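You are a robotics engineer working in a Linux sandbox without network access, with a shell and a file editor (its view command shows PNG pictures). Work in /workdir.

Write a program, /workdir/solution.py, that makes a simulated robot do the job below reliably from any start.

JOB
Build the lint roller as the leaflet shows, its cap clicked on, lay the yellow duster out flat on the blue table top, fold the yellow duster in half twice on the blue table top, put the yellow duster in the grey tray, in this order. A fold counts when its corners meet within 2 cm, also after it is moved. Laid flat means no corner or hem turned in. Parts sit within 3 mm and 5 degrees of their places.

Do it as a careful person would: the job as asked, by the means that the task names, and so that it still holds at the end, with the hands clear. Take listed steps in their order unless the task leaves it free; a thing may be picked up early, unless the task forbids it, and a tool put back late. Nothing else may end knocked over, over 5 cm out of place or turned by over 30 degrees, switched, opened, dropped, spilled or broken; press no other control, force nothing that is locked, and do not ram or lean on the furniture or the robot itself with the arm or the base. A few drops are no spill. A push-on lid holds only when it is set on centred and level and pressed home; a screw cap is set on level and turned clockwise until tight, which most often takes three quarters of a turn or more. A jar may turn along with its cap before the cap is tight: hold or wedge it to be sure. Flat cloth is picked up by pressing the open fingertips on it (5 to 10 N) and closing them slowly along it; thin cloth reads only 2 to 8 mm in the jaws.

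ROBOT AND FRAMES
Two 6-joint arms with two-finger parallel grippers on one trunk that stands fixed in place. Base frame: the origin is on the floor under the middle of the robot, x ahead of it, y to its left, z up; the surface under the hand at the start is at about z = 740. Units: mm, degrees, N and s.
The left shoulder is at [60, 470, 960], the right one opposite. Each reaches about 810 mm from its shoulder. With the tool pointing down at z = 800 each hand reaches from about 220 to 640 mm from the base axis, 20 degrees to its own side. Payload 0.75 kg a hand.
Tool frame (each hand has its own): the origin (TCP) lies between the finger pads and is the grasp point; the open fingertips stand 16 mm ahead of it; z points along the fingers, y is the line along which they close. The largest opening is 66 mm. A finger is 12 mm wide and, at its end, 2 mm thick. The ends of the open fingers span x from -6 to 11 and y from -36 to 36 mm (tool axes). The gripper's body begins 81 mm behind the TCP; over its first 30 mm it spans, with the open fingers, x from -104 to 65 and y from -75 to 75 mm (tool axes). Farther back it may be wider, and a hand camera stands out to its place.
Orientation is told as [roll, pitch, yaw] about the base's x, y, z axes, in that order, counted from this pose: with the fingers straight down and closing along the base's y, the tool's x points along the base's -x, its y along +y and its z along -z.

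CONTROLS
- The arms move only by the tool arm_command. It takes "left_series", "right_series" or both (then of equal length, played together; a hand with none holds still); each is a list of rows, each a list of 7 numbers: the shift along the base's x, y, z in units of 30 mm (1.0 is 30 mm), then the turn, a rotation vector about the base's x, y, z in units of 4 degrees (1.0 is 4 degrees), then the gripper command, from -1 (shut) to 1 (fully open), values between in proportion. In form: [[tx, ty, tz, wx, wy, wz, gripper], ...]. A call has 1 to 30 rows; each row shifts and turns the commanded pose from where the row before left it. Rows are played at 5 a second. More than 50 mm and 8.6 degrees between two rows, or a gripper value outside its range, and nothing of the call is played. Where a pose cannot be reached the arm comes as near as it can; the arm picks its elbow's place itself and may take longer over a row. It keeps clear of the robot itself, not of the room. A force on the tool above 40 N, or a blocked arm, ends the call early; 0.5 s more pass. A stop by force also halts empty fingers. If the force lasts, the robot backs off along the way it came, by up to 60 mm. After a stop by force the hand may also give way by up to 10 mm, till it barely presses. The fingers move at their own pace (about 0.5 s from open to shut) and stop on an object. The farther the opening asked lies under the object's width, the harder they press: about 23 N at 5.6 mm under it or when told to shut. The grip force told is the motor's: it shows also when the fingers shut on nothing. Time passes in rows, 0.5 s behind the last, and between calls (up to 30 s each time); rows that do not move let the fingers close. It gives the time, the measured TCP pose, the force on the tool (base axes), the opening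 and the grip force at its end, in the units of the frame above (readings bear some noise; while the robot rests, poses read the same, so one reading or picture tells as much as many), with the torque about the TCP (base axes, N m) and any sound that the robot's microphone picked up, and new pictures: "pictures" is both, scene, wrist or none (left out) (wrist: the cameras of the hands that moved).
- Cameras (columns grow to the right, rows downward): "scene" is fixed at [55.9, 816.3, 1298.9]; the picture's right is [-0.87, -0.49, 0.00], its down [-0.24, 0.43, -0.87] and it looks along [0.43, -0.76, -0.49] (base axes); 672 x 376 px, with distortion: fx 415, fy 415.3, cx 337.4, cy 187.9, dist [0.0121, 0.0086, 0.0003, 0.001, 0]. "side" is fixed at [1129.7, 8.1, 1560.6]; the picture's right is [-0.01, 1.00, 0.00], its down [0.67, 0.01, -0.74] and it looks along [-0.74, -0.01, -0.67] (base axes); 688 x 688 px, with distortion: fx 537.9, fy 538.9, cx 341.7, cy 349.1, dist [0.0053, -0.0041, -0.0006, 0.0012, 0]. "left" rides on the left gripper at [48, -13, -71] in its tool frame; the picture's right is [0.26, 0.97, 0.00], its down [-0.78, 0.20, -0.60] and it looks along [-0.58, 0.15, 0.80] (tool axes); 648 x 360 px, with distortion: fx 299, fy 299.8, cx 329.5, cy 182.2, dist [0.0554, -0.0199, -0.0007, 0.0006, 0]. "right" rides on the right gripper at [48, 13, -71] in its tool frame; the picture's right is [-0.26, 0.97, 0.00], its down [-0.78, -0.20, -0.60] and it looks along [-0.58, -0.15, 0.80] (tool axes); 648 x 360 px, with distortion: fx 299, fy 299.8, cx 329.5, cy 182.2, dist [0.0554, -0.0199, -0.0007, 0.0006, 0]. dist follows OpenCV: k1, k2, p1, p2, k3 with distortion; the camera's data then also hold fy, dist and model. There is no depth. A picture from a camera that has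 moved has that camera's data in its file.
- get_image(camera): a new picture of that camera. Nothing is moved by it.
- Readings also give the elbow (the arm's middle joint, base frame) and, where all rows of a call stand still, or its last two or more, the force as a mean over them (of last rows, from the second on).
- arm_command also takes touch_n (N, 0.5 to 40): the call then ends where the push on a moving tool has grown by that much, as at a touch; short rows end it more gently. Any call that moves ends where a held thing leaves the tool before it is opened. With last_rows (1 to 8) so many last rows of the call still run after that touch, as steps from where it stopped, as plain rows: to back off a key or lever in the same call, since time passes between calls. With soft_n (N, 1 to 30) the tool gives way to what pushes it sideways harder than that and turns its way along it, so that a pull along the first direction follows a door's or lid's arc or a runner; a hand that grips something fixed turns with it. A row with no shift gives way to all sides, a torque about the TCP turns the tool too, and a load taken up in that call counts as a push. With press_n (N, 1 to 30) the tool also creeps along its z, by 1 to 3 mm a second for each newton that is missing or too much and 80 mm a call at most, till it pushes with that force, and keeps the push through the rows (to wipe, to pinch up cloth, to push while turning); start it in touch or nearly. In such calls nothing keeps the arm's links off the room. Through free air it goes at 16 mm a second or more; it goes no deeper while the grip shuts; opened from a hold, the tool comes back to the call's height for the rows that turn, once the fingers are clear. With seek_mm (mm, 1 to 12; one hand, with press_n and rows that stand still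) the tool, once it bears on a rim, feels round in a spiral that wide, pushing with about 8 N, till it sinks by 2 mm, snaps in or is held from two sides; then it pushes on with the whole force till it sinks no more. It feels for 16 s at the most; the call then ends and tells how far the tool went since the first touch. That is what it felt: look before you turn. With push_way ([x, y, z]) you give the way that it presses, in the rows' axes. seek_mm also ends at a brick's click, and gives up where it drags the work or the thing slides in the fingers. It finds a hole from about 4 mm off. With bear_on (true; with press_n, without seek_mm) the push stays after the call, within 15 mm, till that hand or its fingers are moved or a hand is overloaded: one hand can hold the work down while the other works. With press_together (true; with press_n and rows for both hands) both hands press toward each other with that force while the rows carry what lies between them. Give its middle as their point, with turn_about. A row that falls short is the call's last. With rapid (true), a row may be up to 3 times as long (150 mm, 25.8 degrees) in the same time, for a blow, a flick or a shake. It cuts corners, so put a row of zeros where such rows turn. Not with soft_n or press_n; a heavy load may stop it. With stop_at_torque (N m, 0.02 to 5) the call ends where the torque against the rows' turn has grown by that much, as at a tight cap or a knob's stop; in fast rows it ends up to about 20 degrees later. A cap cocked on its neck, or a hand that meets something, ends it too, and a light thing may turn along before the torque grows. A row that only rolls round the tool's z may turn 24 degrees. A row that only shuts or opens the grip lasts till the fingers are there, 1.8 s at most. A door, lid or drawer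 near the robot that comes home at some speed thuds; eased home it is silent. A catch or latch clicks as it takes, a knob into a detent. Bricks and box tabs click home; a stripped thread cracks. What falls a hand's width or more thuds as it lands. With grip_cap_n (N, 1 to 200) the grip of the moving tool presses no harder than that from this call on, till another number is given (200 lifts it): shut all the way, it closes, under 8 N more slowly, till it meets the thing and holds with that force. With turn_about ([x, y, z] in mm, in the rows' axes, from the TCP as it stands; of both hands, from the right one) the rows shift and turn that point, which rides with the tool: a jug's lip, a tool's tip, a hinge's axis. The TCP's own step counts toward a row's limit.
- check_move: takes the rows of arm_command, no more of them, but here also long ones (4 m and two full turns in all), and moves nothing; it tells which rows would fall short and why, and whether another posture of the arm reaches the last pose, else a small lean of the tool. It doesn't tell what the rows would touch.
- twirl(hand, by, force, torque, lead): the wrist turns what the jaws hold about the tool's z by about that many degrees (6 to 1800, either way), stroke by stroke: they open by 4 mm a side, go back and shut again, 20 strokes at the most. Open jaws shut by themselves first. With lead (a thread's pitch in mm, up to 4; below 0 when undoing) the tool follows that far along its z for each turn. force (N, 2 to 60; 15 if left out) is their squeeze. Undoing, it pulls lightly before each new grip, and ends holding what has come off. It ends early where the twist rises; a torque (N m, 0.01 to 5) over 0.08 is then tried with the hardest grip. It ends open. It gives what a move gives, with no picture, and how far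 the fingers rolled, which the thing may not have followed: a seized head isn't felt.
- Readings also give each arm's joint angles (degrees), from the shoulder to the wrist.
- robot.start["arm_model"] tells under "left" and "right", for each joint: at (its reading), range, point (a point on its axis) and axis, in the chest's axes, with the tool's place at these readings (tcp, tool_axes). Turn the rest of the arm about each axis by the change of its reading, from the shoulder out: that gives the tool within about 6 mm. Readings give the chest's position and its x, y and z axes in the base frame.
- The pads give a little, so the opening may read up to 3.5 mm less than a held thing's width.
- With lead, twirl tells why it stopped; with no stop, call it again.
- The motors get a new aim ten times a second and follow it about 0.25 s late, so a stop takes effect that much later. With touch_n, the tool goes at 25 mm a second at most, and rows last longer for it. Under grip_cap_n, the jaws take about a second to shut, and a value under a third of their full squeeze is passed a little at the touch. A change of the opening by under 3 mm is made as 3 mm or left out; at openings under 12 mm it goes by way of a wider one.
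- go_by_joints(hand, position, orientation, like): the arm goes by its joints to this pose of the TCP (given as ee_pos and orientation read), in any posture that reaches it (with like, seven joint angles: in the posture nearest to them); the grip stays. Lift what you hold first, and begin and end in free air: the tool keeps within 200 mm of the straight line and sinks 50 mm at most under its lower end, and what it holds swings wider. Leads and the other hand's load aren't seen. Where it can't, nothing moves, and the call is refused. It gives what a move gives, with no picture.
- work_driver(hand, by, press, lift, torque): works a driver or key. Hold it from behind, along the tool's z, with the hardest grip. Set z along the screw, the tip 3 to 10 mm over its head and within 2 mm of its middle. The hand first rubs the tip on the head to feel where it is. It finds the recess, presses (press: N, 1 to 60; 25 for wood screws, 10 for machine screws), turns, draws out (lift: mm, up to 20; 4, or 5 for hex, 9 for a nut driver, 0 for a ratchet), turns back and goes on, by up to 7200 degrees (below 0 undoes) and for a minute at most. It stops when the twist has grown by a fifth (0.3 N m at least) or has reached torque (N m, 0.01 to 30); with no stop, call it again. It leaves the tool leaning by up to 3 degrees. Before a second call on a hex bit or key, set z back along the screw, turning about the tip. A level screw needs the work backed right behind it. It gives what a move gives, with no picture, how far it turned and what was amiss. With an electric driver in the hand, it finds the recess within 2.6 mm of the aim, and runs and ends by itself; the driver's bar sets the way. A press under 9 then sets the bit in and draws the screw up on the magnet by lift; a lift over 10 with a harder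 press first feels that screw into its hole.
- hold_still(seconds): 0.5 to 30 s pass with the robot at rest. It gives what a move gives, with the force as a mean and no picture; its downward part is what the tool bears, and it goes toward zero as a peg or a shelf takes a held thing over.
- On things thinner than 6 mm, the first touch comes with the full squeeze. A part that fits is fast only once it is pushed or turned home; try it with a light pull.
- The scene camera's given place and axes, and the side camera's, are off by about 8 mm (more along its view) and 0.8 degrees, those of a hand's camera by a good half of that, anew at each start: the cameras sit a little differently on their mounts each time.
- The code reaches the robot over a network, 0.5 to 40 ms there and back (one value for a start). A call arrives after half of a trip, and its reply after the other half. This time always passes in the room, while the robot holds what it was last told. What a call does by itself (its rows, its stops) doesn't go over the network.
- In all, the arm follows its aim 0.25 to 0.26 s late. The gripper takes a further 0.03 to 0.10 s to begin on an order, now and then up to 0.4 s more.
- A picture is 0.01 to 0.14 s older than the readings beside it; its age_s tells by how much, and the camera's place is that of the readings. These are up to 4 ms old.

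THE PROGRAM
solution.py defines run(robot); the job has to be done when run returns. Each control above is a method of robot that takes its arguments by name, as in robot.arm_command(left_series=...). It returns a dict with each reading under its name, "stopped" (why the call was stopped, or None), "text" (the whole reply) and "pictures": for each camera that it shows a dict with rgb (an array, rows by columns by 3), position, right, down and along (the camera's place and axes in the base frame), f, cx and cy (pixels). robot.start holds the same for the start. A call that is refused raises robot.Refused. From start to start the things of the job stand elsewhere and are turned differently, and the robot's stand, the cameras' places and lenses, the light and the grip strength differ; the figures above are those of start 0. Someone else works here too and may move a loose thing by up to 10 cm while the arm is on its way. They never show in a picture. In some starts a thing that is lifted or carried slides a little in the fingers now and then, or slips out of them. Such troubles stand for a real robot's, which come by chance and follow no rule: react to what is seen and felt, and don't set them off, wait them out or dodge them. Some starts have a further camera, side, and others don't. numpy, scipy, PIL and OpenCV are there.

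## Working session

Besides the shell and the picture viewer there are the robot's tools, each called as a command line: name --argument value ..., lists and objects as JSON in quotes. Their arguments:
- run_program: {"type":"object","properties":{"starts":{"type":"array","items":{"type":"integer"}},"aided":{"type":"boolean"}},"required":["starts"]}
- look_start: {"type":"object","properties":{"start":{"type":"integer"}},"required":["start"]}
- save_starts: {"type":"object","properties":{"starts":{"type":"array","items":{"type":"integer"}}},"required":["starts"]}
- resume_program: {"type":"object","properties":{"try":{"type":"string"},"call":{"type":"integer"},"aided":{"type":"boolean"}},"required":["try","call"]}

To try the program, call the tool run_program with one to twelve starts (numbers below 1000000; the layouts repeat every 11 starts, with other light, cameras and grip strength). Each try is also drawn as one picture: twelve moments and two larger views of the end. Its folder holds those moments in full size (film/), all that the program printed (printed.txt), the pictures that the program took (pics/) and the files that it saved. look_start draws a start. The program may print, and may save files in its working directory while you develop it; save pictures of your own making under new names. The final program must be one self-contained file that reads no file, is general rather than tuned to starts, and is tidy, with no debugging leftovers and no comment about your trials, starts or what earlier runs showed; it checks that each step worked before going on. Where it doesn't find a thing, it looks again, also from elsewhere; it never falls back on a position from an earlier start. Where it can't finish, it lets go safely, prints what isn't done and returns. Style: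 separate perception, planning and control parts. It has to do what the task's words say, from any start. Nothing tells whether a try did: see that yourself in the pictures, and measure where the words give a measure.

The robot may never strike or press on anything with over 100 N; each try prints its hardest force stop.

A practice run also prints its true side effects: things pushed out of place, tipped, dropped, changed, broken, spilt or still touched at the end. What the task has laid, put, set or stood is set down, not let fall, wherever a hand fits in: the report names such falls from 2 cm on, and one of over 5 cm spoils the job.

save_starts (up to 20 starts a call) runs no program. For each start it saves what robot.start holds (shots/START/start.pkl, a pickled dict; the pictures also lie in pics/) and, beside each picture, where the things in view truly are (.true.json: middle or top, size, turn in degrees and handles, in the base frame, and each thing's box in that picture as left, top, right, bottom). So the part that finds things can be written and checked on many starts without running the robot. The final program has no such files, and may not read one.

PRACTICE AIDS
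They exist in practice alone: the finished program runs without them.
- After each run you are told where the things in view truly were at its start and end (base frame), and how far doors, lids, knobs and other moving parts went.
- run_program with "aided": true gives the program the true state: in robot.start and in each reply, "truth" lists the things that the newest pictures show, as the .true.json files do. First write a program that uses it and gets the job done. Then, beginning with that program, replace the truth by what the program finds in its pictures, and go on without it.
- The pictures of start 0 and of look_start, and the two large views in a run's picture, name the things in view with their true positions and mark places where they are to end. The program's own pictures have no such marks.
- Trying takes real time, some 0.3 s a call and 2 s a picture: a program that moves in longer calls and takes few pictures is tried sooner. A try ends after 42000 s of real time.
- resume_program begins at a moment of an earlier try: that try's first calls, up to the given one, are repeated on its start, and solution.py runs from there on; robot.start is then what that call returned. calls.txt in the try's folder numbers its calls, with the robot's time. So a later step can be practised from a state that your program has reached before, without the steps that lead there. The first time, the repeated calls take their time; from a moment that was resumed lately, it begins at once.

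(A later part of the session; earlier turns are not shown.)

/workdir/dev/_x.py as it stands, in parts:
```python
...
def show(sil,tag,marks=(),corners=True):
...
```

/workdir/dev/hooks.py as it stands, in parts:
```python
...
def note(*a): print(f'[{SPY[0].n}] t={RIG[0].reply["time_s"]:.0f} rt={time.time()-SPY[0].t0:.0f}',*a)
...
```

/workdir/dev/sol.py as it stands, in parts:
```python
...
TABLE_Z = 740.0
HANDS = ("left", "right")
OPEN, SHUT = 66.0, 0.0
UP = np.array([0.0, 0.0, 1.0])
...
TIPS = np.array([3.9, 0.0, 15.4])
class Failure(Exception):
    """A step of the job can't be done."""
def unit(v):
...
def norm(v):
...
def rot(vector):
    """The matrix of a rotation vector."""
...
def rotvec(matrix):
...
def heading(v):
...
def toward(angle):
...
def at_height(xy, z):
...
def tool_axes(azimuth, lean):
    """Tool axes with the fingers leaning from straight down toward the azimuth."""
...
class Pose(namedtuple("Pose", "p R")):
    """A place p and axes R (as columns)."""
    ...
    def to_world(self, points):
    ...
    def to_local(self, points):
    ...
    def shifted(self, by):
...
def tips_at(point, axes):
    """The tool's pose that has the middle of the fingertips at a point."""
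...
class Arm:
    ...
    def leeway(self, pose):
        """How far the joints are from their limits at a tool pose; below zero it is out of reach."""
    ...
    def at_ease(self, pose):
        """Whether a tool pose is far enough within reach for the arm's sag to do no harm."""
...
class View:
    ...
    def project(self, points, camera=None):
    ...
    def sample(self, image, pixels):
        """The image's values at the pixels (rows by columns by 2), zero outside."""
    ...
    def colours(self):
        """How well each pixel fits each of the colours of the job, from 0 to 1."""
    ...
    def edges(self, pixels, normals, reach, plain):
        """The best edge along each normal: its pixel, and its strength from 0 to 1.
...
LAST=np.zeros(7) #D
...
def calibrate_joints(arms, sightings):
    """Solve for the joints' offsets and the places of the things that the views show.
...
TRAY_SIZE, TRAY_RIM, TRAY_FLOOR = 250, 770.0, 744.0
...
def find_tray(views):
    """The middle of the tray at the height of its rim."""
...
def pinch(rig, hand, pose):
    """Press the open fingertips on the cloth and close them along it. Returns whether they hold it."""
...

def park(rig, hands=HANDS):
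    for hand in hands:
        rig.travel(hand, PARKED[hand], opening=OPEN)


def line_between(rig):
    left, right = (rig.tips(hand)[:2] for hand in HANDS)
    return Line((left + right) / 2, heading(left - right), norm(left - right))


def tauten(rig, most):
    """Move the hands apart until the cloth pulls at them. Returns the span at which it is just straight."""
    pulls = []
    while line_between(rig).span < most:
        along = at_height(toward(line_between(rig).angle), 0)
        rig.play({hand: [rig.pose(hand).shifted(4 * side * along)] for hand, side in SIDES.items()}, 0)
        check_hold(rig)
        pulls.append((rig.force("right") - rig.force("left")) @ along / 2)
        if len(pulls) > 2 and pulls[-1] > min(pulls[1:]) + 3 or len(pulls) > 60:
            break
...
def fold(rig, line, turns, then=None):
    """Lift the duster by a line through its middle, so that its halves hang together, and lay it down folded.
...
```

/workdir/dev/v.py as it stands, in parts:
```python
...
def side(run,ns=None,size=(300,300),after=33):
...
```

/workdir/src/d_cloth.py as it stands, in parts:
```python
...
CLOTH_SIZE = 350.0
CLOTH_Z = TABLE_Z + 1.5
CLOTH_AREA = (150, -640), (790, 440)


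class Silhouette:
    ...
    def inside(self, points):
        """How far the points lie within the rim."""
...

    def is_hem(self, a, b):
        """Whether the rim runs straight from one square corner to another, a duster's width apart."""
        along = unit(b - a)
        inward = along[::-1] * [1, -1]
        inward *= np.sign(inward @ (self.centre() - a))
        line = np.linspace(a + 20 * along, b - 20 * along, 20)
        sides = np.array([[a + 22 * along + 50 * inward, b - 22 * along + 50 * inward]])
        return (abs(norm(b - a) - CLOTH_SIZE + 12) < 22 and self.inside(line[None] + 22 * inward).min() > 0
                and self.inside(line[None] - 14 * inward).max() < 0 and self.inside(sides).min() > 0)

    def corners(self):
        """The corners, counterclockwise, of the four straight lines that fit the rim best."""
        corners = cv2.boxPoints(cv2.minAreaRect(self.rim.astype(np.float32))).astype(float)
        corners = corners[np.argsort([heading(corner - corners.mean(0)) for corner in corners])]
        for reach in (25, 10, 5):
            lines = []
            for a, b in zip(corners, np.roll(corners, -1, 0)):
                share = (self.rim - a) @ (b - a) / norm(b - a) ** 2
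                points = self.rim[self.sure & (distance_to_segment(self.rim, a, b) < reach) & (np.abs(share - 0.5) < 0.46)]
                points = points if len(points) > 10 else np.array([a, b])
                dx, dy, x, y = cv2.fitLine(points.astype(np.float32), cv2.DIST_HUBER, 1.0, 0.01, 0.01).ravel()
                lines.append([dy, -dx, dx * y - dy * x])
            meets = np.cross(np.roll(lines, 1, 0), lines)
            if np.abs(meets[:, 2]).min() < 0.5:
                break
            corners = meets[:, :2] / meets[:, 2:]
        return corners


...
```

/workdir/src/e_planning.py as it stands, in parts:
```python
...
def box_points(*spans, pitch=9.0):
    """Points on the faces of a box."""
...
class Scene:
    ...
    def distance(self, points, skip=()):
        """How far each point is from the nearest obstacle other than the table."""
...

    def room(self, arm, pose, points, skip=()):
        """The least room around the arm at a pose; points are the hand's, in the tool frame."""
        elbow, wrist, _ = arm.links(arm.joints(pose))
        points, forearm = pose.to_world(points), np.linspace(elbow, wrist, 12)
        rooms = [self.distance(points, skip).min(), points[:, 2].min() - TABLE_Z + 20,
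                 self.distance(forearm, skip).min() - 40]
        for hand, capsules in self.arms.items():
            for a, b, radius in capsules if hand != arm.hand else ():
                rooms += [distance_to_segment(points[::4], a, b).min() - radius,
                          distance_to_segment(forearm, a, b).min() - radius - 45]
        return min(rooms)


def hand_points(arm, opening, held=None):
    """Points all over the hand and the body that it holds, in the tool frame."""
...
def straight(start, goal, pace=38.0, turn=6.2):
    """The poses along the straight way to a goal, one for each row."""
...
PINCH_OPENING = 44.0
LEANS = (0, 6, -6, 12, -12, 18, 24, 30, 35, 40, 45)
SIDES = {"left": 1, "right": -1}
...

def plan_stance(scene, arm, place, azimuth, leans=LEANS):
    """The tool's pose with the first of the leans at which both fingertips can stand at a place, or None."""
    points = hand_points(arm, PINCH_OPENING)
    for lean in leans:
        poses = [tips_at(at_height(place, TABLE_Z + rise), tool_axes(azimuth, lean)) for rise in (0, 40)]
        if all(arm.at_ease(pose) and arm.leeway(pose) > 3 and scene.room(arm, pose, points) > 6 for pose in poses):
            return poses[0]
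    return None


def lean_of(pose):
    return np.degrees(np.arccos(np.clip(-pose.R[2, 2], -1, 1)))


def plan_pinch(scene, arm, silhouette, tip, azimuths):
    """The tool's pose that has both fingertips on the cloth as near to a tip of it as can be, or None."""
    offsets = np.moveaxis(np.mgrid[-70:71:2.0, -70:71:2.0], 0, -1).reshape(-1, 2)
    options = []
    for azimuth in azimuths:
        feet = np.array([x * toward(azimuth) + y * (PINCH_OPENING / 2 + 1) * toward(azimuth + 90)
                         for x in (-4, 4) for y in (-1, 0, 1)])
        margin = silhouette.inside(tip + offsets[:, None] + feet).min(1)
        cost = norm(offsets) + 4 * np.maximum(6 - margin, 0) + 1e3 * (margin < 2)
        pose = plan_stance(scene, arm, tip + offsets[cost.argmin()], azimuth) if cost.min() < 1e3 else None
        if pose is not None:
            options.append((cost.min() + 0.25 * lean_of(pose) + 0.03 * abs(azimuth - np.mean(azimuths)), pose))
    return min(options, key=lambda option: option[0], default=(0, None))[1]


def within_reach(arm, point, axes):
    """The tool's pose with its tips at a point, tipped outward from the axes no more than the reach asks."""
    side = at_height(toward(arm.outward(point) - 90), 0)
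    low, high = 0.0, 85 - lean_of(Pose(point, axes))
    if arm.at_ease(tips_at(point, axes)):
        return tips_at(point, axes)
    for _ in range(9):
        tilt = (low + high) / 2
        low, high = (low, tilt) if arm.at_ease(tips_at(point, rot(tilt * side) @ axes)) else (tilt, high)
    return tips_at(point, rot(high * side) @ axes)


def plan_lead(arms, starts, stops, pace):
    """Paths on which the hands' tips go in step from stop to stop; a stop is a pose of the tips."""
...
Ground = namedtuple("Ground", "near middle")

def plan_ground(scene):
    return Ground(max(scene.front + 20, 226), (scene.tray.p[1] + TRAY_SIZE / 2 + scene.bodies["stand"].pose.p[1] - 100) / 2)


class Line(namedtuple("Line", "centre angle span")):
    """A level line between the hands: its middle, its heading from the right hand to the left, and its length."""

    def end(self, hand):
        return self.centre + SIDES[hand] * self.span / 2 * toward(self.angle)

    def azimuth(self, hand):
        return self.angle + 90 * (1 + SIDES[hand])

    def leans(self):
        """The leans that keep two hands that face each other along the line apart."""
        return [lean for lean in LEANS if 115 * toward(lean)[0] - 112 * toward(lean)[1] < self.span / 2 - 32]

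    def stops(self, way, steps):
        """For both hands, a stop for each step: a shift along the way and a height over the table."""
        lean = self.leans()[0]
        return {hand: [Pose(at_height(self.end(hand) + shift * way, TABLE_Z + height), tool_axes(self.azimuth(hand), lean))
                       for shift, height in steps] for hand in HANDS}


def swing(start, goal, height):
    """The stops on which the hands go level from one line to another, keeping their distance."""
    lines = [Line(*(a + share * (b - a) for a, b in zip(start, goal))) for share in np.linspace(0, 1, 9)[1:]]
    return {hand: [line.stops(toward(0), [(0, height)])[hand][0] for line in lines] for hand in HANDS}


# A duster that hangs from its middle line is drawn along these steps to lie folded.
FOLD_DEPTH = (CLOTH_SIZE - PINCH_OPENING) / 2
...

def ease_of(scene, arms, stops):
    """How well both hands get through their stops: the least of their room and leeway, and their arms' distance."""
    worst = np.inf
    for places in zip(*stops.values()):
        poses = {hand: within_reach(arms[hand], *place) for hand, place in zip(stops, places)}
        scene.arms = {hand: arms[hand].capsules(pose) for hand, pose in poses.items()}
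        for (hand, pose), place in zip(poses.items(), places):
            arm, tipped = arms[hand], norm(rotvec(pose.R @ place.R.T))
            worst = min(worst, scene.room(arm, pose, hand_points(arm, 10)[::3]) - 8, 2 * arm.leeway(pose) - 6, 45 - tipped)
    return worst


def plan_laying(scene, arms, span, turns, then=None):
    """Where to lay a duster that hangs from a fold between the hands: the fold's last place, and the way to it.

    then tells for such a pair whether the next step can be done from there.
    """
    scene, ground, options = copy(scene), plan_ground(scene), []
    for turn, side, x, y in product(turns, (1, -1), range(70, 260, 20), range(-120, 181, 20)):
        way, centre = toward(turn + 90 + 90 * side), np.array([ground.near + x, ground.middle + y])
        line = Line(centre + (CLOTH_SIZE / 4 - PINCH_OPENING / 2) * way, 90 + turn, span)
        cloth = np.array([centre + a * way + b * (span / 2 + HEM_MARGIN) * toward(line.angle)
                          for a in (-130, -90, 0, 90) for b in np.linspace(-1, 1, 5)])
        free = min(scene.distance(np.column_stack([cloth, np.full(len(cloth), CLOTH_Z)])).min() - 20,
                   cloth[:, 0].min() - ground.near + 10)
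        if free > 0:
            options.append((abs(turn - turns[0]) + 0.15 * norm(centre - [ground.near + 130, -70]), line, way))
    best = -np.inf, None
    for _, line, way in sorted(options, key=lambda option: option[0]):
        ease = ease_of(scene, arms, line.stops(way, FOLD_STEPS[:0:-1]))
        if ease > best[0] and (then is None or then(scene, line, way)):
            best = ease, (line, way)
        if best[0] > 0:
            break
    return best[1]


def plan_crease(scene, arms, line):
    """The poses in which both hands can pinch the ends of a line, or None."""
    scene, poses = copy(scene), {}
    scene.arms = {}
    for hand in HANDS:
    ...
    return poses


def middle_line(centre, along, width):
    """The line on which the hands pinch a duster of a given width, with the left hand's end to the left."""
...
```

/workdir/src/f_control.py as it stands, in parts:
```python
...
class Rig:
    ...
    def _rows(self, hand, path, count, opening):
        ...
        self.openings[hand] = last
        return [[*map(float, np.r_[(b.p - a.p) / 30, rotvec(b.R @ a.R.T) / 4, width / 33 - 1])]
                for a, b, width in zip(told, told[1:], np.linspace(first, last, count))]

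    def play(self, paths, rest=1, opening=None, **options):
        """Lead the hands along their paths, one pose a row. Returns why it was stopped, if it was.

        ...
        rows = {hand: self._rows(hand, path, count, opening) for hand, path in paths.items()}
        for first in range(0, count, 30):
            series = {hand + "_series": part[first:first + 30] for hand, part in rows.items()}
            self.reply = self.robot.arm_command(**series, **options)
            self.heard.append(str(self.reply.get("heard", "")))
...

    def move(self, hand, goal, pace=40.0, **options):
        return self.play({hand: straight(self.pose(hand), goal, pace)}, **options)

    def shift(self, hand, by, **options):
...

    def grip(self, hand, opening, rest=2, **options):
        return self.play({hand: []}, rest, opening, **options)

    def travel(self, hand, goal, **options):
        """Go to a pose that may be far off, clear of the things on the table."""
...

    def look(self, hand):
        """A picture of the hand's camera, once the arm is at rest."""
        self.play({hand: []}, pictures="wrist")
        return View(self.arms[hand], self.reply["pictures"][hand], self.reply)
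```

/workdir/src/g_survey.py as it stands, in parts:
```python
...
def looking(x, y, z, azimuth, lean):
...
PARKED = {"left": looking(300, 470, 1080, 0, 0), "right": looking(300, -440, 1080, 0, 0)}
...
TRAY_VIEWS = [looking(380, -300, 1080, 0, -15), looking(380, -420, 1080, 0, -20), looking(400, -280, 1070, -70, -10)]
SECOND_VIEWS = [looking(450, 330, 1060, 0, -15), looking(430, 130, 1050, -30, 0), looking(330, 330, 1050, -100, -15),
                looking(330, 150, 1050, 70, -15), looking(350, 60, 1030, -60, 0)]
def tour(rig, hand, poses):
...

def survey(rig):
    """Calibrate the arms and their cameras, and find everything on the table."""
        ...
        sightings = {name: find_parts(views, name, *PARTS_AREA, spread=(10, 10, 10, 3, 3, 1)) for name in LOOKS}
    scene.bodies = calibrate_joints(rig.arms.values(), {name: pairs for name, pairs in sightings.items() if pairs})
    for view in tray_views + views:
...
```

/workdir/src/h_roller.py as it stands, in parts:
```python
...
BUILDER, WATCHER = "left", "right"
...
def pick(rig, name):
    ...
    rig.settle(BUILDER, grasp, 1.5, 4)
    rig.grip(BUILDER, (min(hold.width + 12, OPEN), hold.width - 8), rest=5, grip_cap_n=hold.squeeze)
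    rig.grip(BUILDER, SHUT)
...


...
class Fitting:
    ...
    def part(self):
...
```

```bash
cd /workdir; cp -r src src_bak_023; python3 - <<'E'
import re
def sub(f,a,b,n=1):
    s=open(f).read(); assert s.count(a)>=1,(f,a); open(f,'w').write(s.replace(a,b,n))
def cut(f,a,b,new=''):
    s=open(f).read(); i=s.index(a); j=len(s) if b is None else s.index(b,i); open(f,'w').write(s[:i]+new+s[j:])

# ---- perception
f='src/d_cloth.py'
cut(f,'    def is_hem(','    def corners(')
sub(f,'CLOTH_AREA = (150, -640), (790, 440)\n','CLOTH_AREA = (150, -660), (790, 440)\n# Red lines divide the duster into six strips each way, so one of them runs along its middle.\nLINE_SPACING = CLOTH_SIZE / 6\n')
open(f,'a').write('''

def side_along(corners, direction):
    """The side of a rectangle, as a vector, that points most nearly in a direction."""
    return max(np.roll(corners, -1, 0) - corners, key=lambda side: unit(side) @ direction)


def cloth_pixels(view, place, azimuth, alongs, acrosses):
    """The pixels of a grid on the cloth round a place: rows along the azimuth, columns across it."""
    points = place + alongs[:, None, None] * toward(azimuth) + acrosses[:, None] * toward(azimuth + 90)
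    return view.project(np.insert(points, 2, CLOTH_Z, 2))


def find_edge(view, place, azimuth):
    """How far from a place, along the azimuth, the duster begins; None if that doesn't show."""
    alongs = np.arange(-45, 20, 0.5)
    pixels = cloth_pixels(view, place, azimuth, alongs, np.arange(-12.0, 13))
    steps = view.sample((2 * view.colours["yellow"] - 1) * view.free, pixels).mean(1)
    edge = np.cumsum(steps).argmin()
    return alongs[edge] if steps[:edge].sum() < -5 and steps[edge:].sum() > 10 else None


def line_strength(view, place, azimuth, alongs, acrosses):
    """How clearly a red line runs along the azimuth at each of the offsets across it."""
    redness = np.log((view.smooth[..., 0] + 8) / (view.smooth[..., 1] + 8))
    pixels = [cloth_pixels(view, place, azimuth, alongs, acrosses + side) for side in (0, -5, 5)]
    here, *beside = (view.sample(redness, p) for p in pixels)
    weight = np.min([view.sample(view.colours["yellow"] * view.free, p) for p in pixels], 0)
    ridge = (here - 0.25 * np.min(beside, 0) - 0.75 * np.max(beside, 0)) * weight
    return np.convolve(ridge.sum(0) / np.maximum(weight.sum(0), 6), np.ones(5) / 5, "same")


def find_middle(view, place, azimuth):
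    """How far across the azimuth the nearest red line lies from a place on the flat duster, or None."""
    offsets = np.arange(-26, 26.1, 0.5)
    strength = sum(share * line_strength(view, place, azimuth, np.arange(-6.0, 25), offsets + k * LINE_SPACING)
                   for k, share in ((-1, 0.2), (0, 0.6), (1, 0.2)))
    LAST[0]=strength.max() #D
    return offsets[strength.argmax()] if strength.max() > 0.02 else None


def find_pinched_middle(view, place, azimuth):
    """The same for shut fingers that hide the middle line, as told by its two neighbours."""
    offsets = np.arange(20, 62, 0.5)
    strengths = [line_strength(view, place, azimuth, np.arange(-8.0, 7), side * offsets) for side in (1, -1)]
    LAST[:4]=[s.max() for s in strengths]+[offsets[s.argmax()] for s in strengths] #D
    if min(map(np.max, strengths)) < 0.02:
        return None
    return (offsets[strengths[0].argmax()] - offsets[strengths[1].argmax()]) / 2
''')

# ---- planning
f='src/e_planning.py'
sub(f,'''    def room(self, arm, pose, points, skip=()):''','''    def in_tray(self, points, margin):
        """Whether all points lie within the tray's outline, and by a margin."""
        local = self.tray.to_local([at_height(point, TRAY_RIM) for point in points])
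        return np.abs(local).max() < TRAY_SIZE / 2 - margin

    def room(self, arm, pose, points, skip=()):''')
sub(f,'LEANS = (0, 6, -6, 12, -12, 18, 24, 30, 35, 40, 45)','LEANS = (0, 6, -6, 12, -12, 18, -18, 24, -24, 28, 32, 36, 40, 45)')
cut(f,'def plan_stance(','def lean_of(','''def suits(scene, arm, pose):
    """Whether the hand can come down to a pose on the table with its fingers open for a pinch."""
    skip = ["tray"] if scene.in_tray([pose.to_world(TIPS)], 50) else []
    poses = pose, pose.shifted(40 * UP)
    return (all(arm.at_ease(pose) and arm.leeway(pose) > 3 for pose in poses)
            and all(scene.room(arm, pose, hand_points(arm, PINCH_OPENING), skip) > 6 for pose in poses))


def plan_stance(scene, arm, place, azimuth, leans=LEANS):
    """The tool's pose with the first of the leans at which both fingertips can stand at a place, or None."""
    poses = (tips_at(at_height(place, TABLE_Z), tool_axes(azimuth, lean)) for lean in leans)
    return next((pose for pose in poses if suits(scene, arm, pose)), None)


''')
cut(f,'def plan_pinch(','def within_reach(','''def plan_pinch(scene, arm, silhouette, tip, azimuths):
    """The tool's pose that pinches the cloth as near to a tip of it as there is room for, or None.

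    Both fingertips are to stand on the cloth; where it is narrow, they may stand astride of it.
    """
    offsets = np.moveaxis(np.mgrid[-70:71:2.0, -70:71:2.0], 0, -1).reshape(-1, 2)
    costs = []
    for azimuth in azimuths:
        feet = np.array([x * toward(azimuth) + y * (PINCH_OPENING / 2 + 1) * toward(azimuth + 90)
                         for y in (0, -1, 1) for x in (-4, 4)])
        depths = silhouette.inside(tip + offsets[:, None] + feet)
        margin, astride = depths.min(1), np.where(depths[:, :2].min(1) > 5, 50, np.inf)
        costs.append(norm(offsets) + np.where(margin < 2, astride, 4 * np.maximum(6 - margin, 0)))
    turns = np.abs(np.subtract.outer(azimuths, azimuths))
    costs = np.array(costs) + 0.03 * np.abs(azimuths - np.mean(azimuths))[:, None]
    best_cost, best = np.inf, None
    for _ in range(150):
        turn, spot = np.unravel_index(costs.argmin(), costs.shape)
        if costs[turn, spot] >= best_cost:
            break
        pose = plan_stance(scene, arm, tip + offsets[spot], azimuths[turn])
        if pose is not None and costs[turn, spot] + 0.25 * lean_of(pose) < best_cost:
            best_cost, best = costs[turn, spot] + 0.25 * lean_of(pose), pose
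        costs[np.ix_(turns[turn] < 15, norm(offsets - offsets[spot]) < 5)] = np.inf
    return best


''')
cut(f,'def plan_ground(','class Line(','''def plan_ground(scene):
    """The square beside the tray that leaves the most room to the tray and to the other things."""
    near, first = max(scene.front + 20, 226), scene.tray.p[1] + (TRAY_SIZE + CLOTH_SIZE) / 2
    square = box_points((near, near + CLOTH_SIZE), (-CLOTH_SIZE / 2, CLOTH_SIZE / 2), (CLOTH_Z, CLOTH_Z))

    def crowding(gap):
        others = scene.distance(square + [0, first + gap, 0], ["tray"]).min()
        return (40 - gap) ** 2 + (40 - np.clip(others, 0, 40)) ** 2

    return Ground(near, first + min(range(12, 39, 2), key=crowding))


''')
sub(f,'''    def leans(self):
        """The leans that keep two hands that face each other along the line apart."""
        return [lean for lean in LEANS if 115 * toward(lean)[0] - 112 * toward(lean)[1] < self.span / 2 - 32]''','''    def leans(self):
        """The leans that keep two hands that face each other along the line apart."""
        return [lean for lean in LEANS if toward(lean) @ [115, -112] < self.span / 2 - 32] or LEANS[-1:]''')
sub(f,'def swing(start','''def line_through(ends):
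    left, right = (ends[hand][:2] for hand in HANDS)
    return Line((left + right) / 2, heading(left - right), norm(left - right))


def swing(start''')
cut(f,'# A duster that hangs from its middle line','def ease_of(','''# A duster that hangs from its middle line is drawn along these steps to lie folded. On the level
# stretch its hems trail on the table, which turns back any corner that was tucked under.
FOLD_STEPS = [(-265, 200), (-260, 180), (-195, 148), (-115, 138), (0, 25)]
# How far the middle of the folded duster then lies behind the hands.
FOLD_TRAIL = CLOTH_SIZE / 4 - PINCH_OPENING / 2
# The folded duster is carried by a flap of this width along its last fold.
FLAP = 30.0


''')
cut(f,'def plan_laying(','def plan_crease(','''def plan_laying(scene, arms, span, turns, then):
    """Where to lay a duster that hangs from a fold between the hands: the fold's last place, and the way to it.

    The half that was nearer to the robot leads. then tells for such a pair whether the next step can be done.
    """
    scene, ground, options = copy(scene), plan_ground(scene), []
    for turn, x, y in product(turns, range(70, 260, 20), range(-120, 181, 20)):
        way, centre = toward(turn + 180), np.array([ground.near + x, ground.middle + y])
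        line = Line(centre + FOLD_TRAIL * way, 90 + turn, span)
        cloth = np.array([at_height(centre + a * way + b * (span / 2 + 14) * toward(line.angle), CLOTH_Z)
                          for a in (-160, -90, 0, 90) for b in np.linspace(-1, 1, 5)])
        if scene.distance(cloth).min() > 20 and cloth[:, 0].min() > ground.near - 10:
            options.append((abs(turn - turns[0]) + 0.15 * norm(centre - [ground.near + 130, -70]), line, way))
    best = -np.inf, None
    for _, line, way in sorted(options, key=lambda option: option[0]):
        scene.arms = {}
        if then(scene, line, way):
            best = max(best, (ease_of(scene, arms, line.stops(way, FOLD_STEPS[1:])), (line, way)), key=lambda pair: pair[0])
        if best[0] > 0:
            break
    LAST[0]=best[0] #D
    return best[1]


''')
cut(f,'def middle_line(',None,'''def middle_line(centre, side, margin):
    """The line between the hands that pinch a duster along one of its sides, a margin within its edges."""
    return Line(centre, heading(side * np.sign(side[1])), norm(side) - 2 * margin)


def plan_scoop(scene, arm, fold, inward):
    """The tool's pose with one fingertip on the folded duster and the other, lower, outside its fold; or None."""
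    azimuth = heading(inward) - 90
    pose = tips_at(at_height(fold + (FLAP - PINCH_OPENING / 2) * inward, TABLE_Z),
                   rot(7 * at_height(toward(azimuth), 0)) @ tool_axes(azimuth, 0))
    return pose if suits(scene, arm, pose) else None


def plan_trailing(arm, place, way, steps):
    """One hand's stops for steps along a way to a place; the fingers trail as much as the reach asks."""
    azimuth, stops = heading(way) + 90, []
    for shift, height in steps:
        point = at_height(place + shift * way, TABLE_Z + height)
        choices = [rot(tilt * at_height(toward(azimuth), 0)) @ tool_axes(azimuth, 0) for tilt in range(0, 46, 3)]
        stops.append(Pose(point, next((axes for axes in choices if arm.at_ease(tips_at(point, axes))), choices[-1])))
    return stops
''')

# ---- control
f='src/f_control.py'
cut(f,"        return [[*map(float, np.r_[(b.p","    def play(","""        return np.array([np.r_[(b.p - a.p) / 30, rotvec(b.R @ a.R.T) / 4, width / 33 - 1]
                         for a, b, width in zip(told, told[1:], np.linspace(first, last, count))])

""")
sub(f,'''        for first in range(0, count, 30):
            series = {hand + "_series": part[first:first + 30] for hand, part in rows.items()}
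''','''        # Rows that are longer than the robot takes are split.
        parts = 1 + int(max(max(norm(r[:, :3]).max() / 1.62, norm(r[:, 3:6]).max() / 2.1) for r in rows.values()))
        rows = {hand: np.repeat(r / np.r_[[parts] * 6, 1], parts, 0).tolist() for hand, r in rows.items()}
        for first in range(0, count * parts, 30):
            series = {hand + "_series": r[first:first + 30] for hand, r in rows.items()}
''')
sub(f,'''    def grip(self, hand, opening, rest=2, **options):
        return self.play({hand: []}, rest, opening, **options)
''','''    def grip(self, hands, opening, rest=2, **options):
        return self.play(dict.fromkeys(hands, []), rest, opening, **options)
''')
sub(f,'''    def move(self, hand, goal, pace=40.0, **options):
        return self.play({hand: straight(self.pose(hand), goal, pace)}, **options)
''','''    def move_all(self, goals, pace=40.0, **options):
        return self.play({hand: straight(self.pose(hand), goal, pace) for hand, goal in goals.items()}, **options)

    def move(self, hand, goal, pace=40.0, **options):
        return self.move_all({hand: goal}, pace, **options)
''')
sub(f,'''        self.play({hand: []}, pictures="wrist")
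''','''        self.play({hand: []}, pictures="wrist", **options)
''')
sub(f,'def look(self, hand):','def look(self, hand, **options):')
s=open('src/h_roller.py').read().replace('rig.grip(BUILDER,','rig.grip([BUILDER],'); open('src/h_roller.py','w').write(s)

# ---- survey
f='src/g_survey.py'
sub(f,'''def survey(rig):''','''def park(rig, hands=HANDS):
    for hand in hands:
        rig.travel(hand, PARKED[hand], opening=OPEN)


def locate_tray(rig):
    """Find the tray where it stands now."""
    views = []
    for poses in (TRAY_VIEWS, SECOND_TRAY_VIEWS):
        views += tour(rig, "right", poses)
        tray = find_tray(views)
        if tray is not None:
            note('tray',tray.p,round(heading(tray.R[:,0]))) #D
            rig.scene.tray = tray
            return
    raise Failure("can't find the tray")


def survey(rig):''')
sub(f,'SECOND_VIEWS = [','SECOND_TRAY_VIEWS = [looking(430, -520, 1080, -40, -10), looking(470, -330, 1080, 0, 0), looking(400, -200, 1080, 0, -15)]\nSECOND_VIEWS = [')
sub(f,'''    scene.bodies = calibrate_joints(''','''    if not sightings["stand"]:
        raise Failure("can't find the roller's handle")
    scene.bodies = calibrate_joints(''')
E
grep -n "rig.grip\|let_go" src/h_roller.py
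```

```text
59:    rig.grip([BUILDER], (min(hold.width + 12, OPEN), hold.width - 8), rest=5, grip_cap_n=hold.squeeze)
60:    rig.grip([BUILDER], SHUT)
63:        let_go(rig)
72:def let_go(rig):
73:    rig.grip([BUILDER], (rig.width(BUILDER), min(rig.width(BUILDER) + 18, OPEN)), rest=3, grip_cap_n=200)
259:        let_go(self.rig)
```

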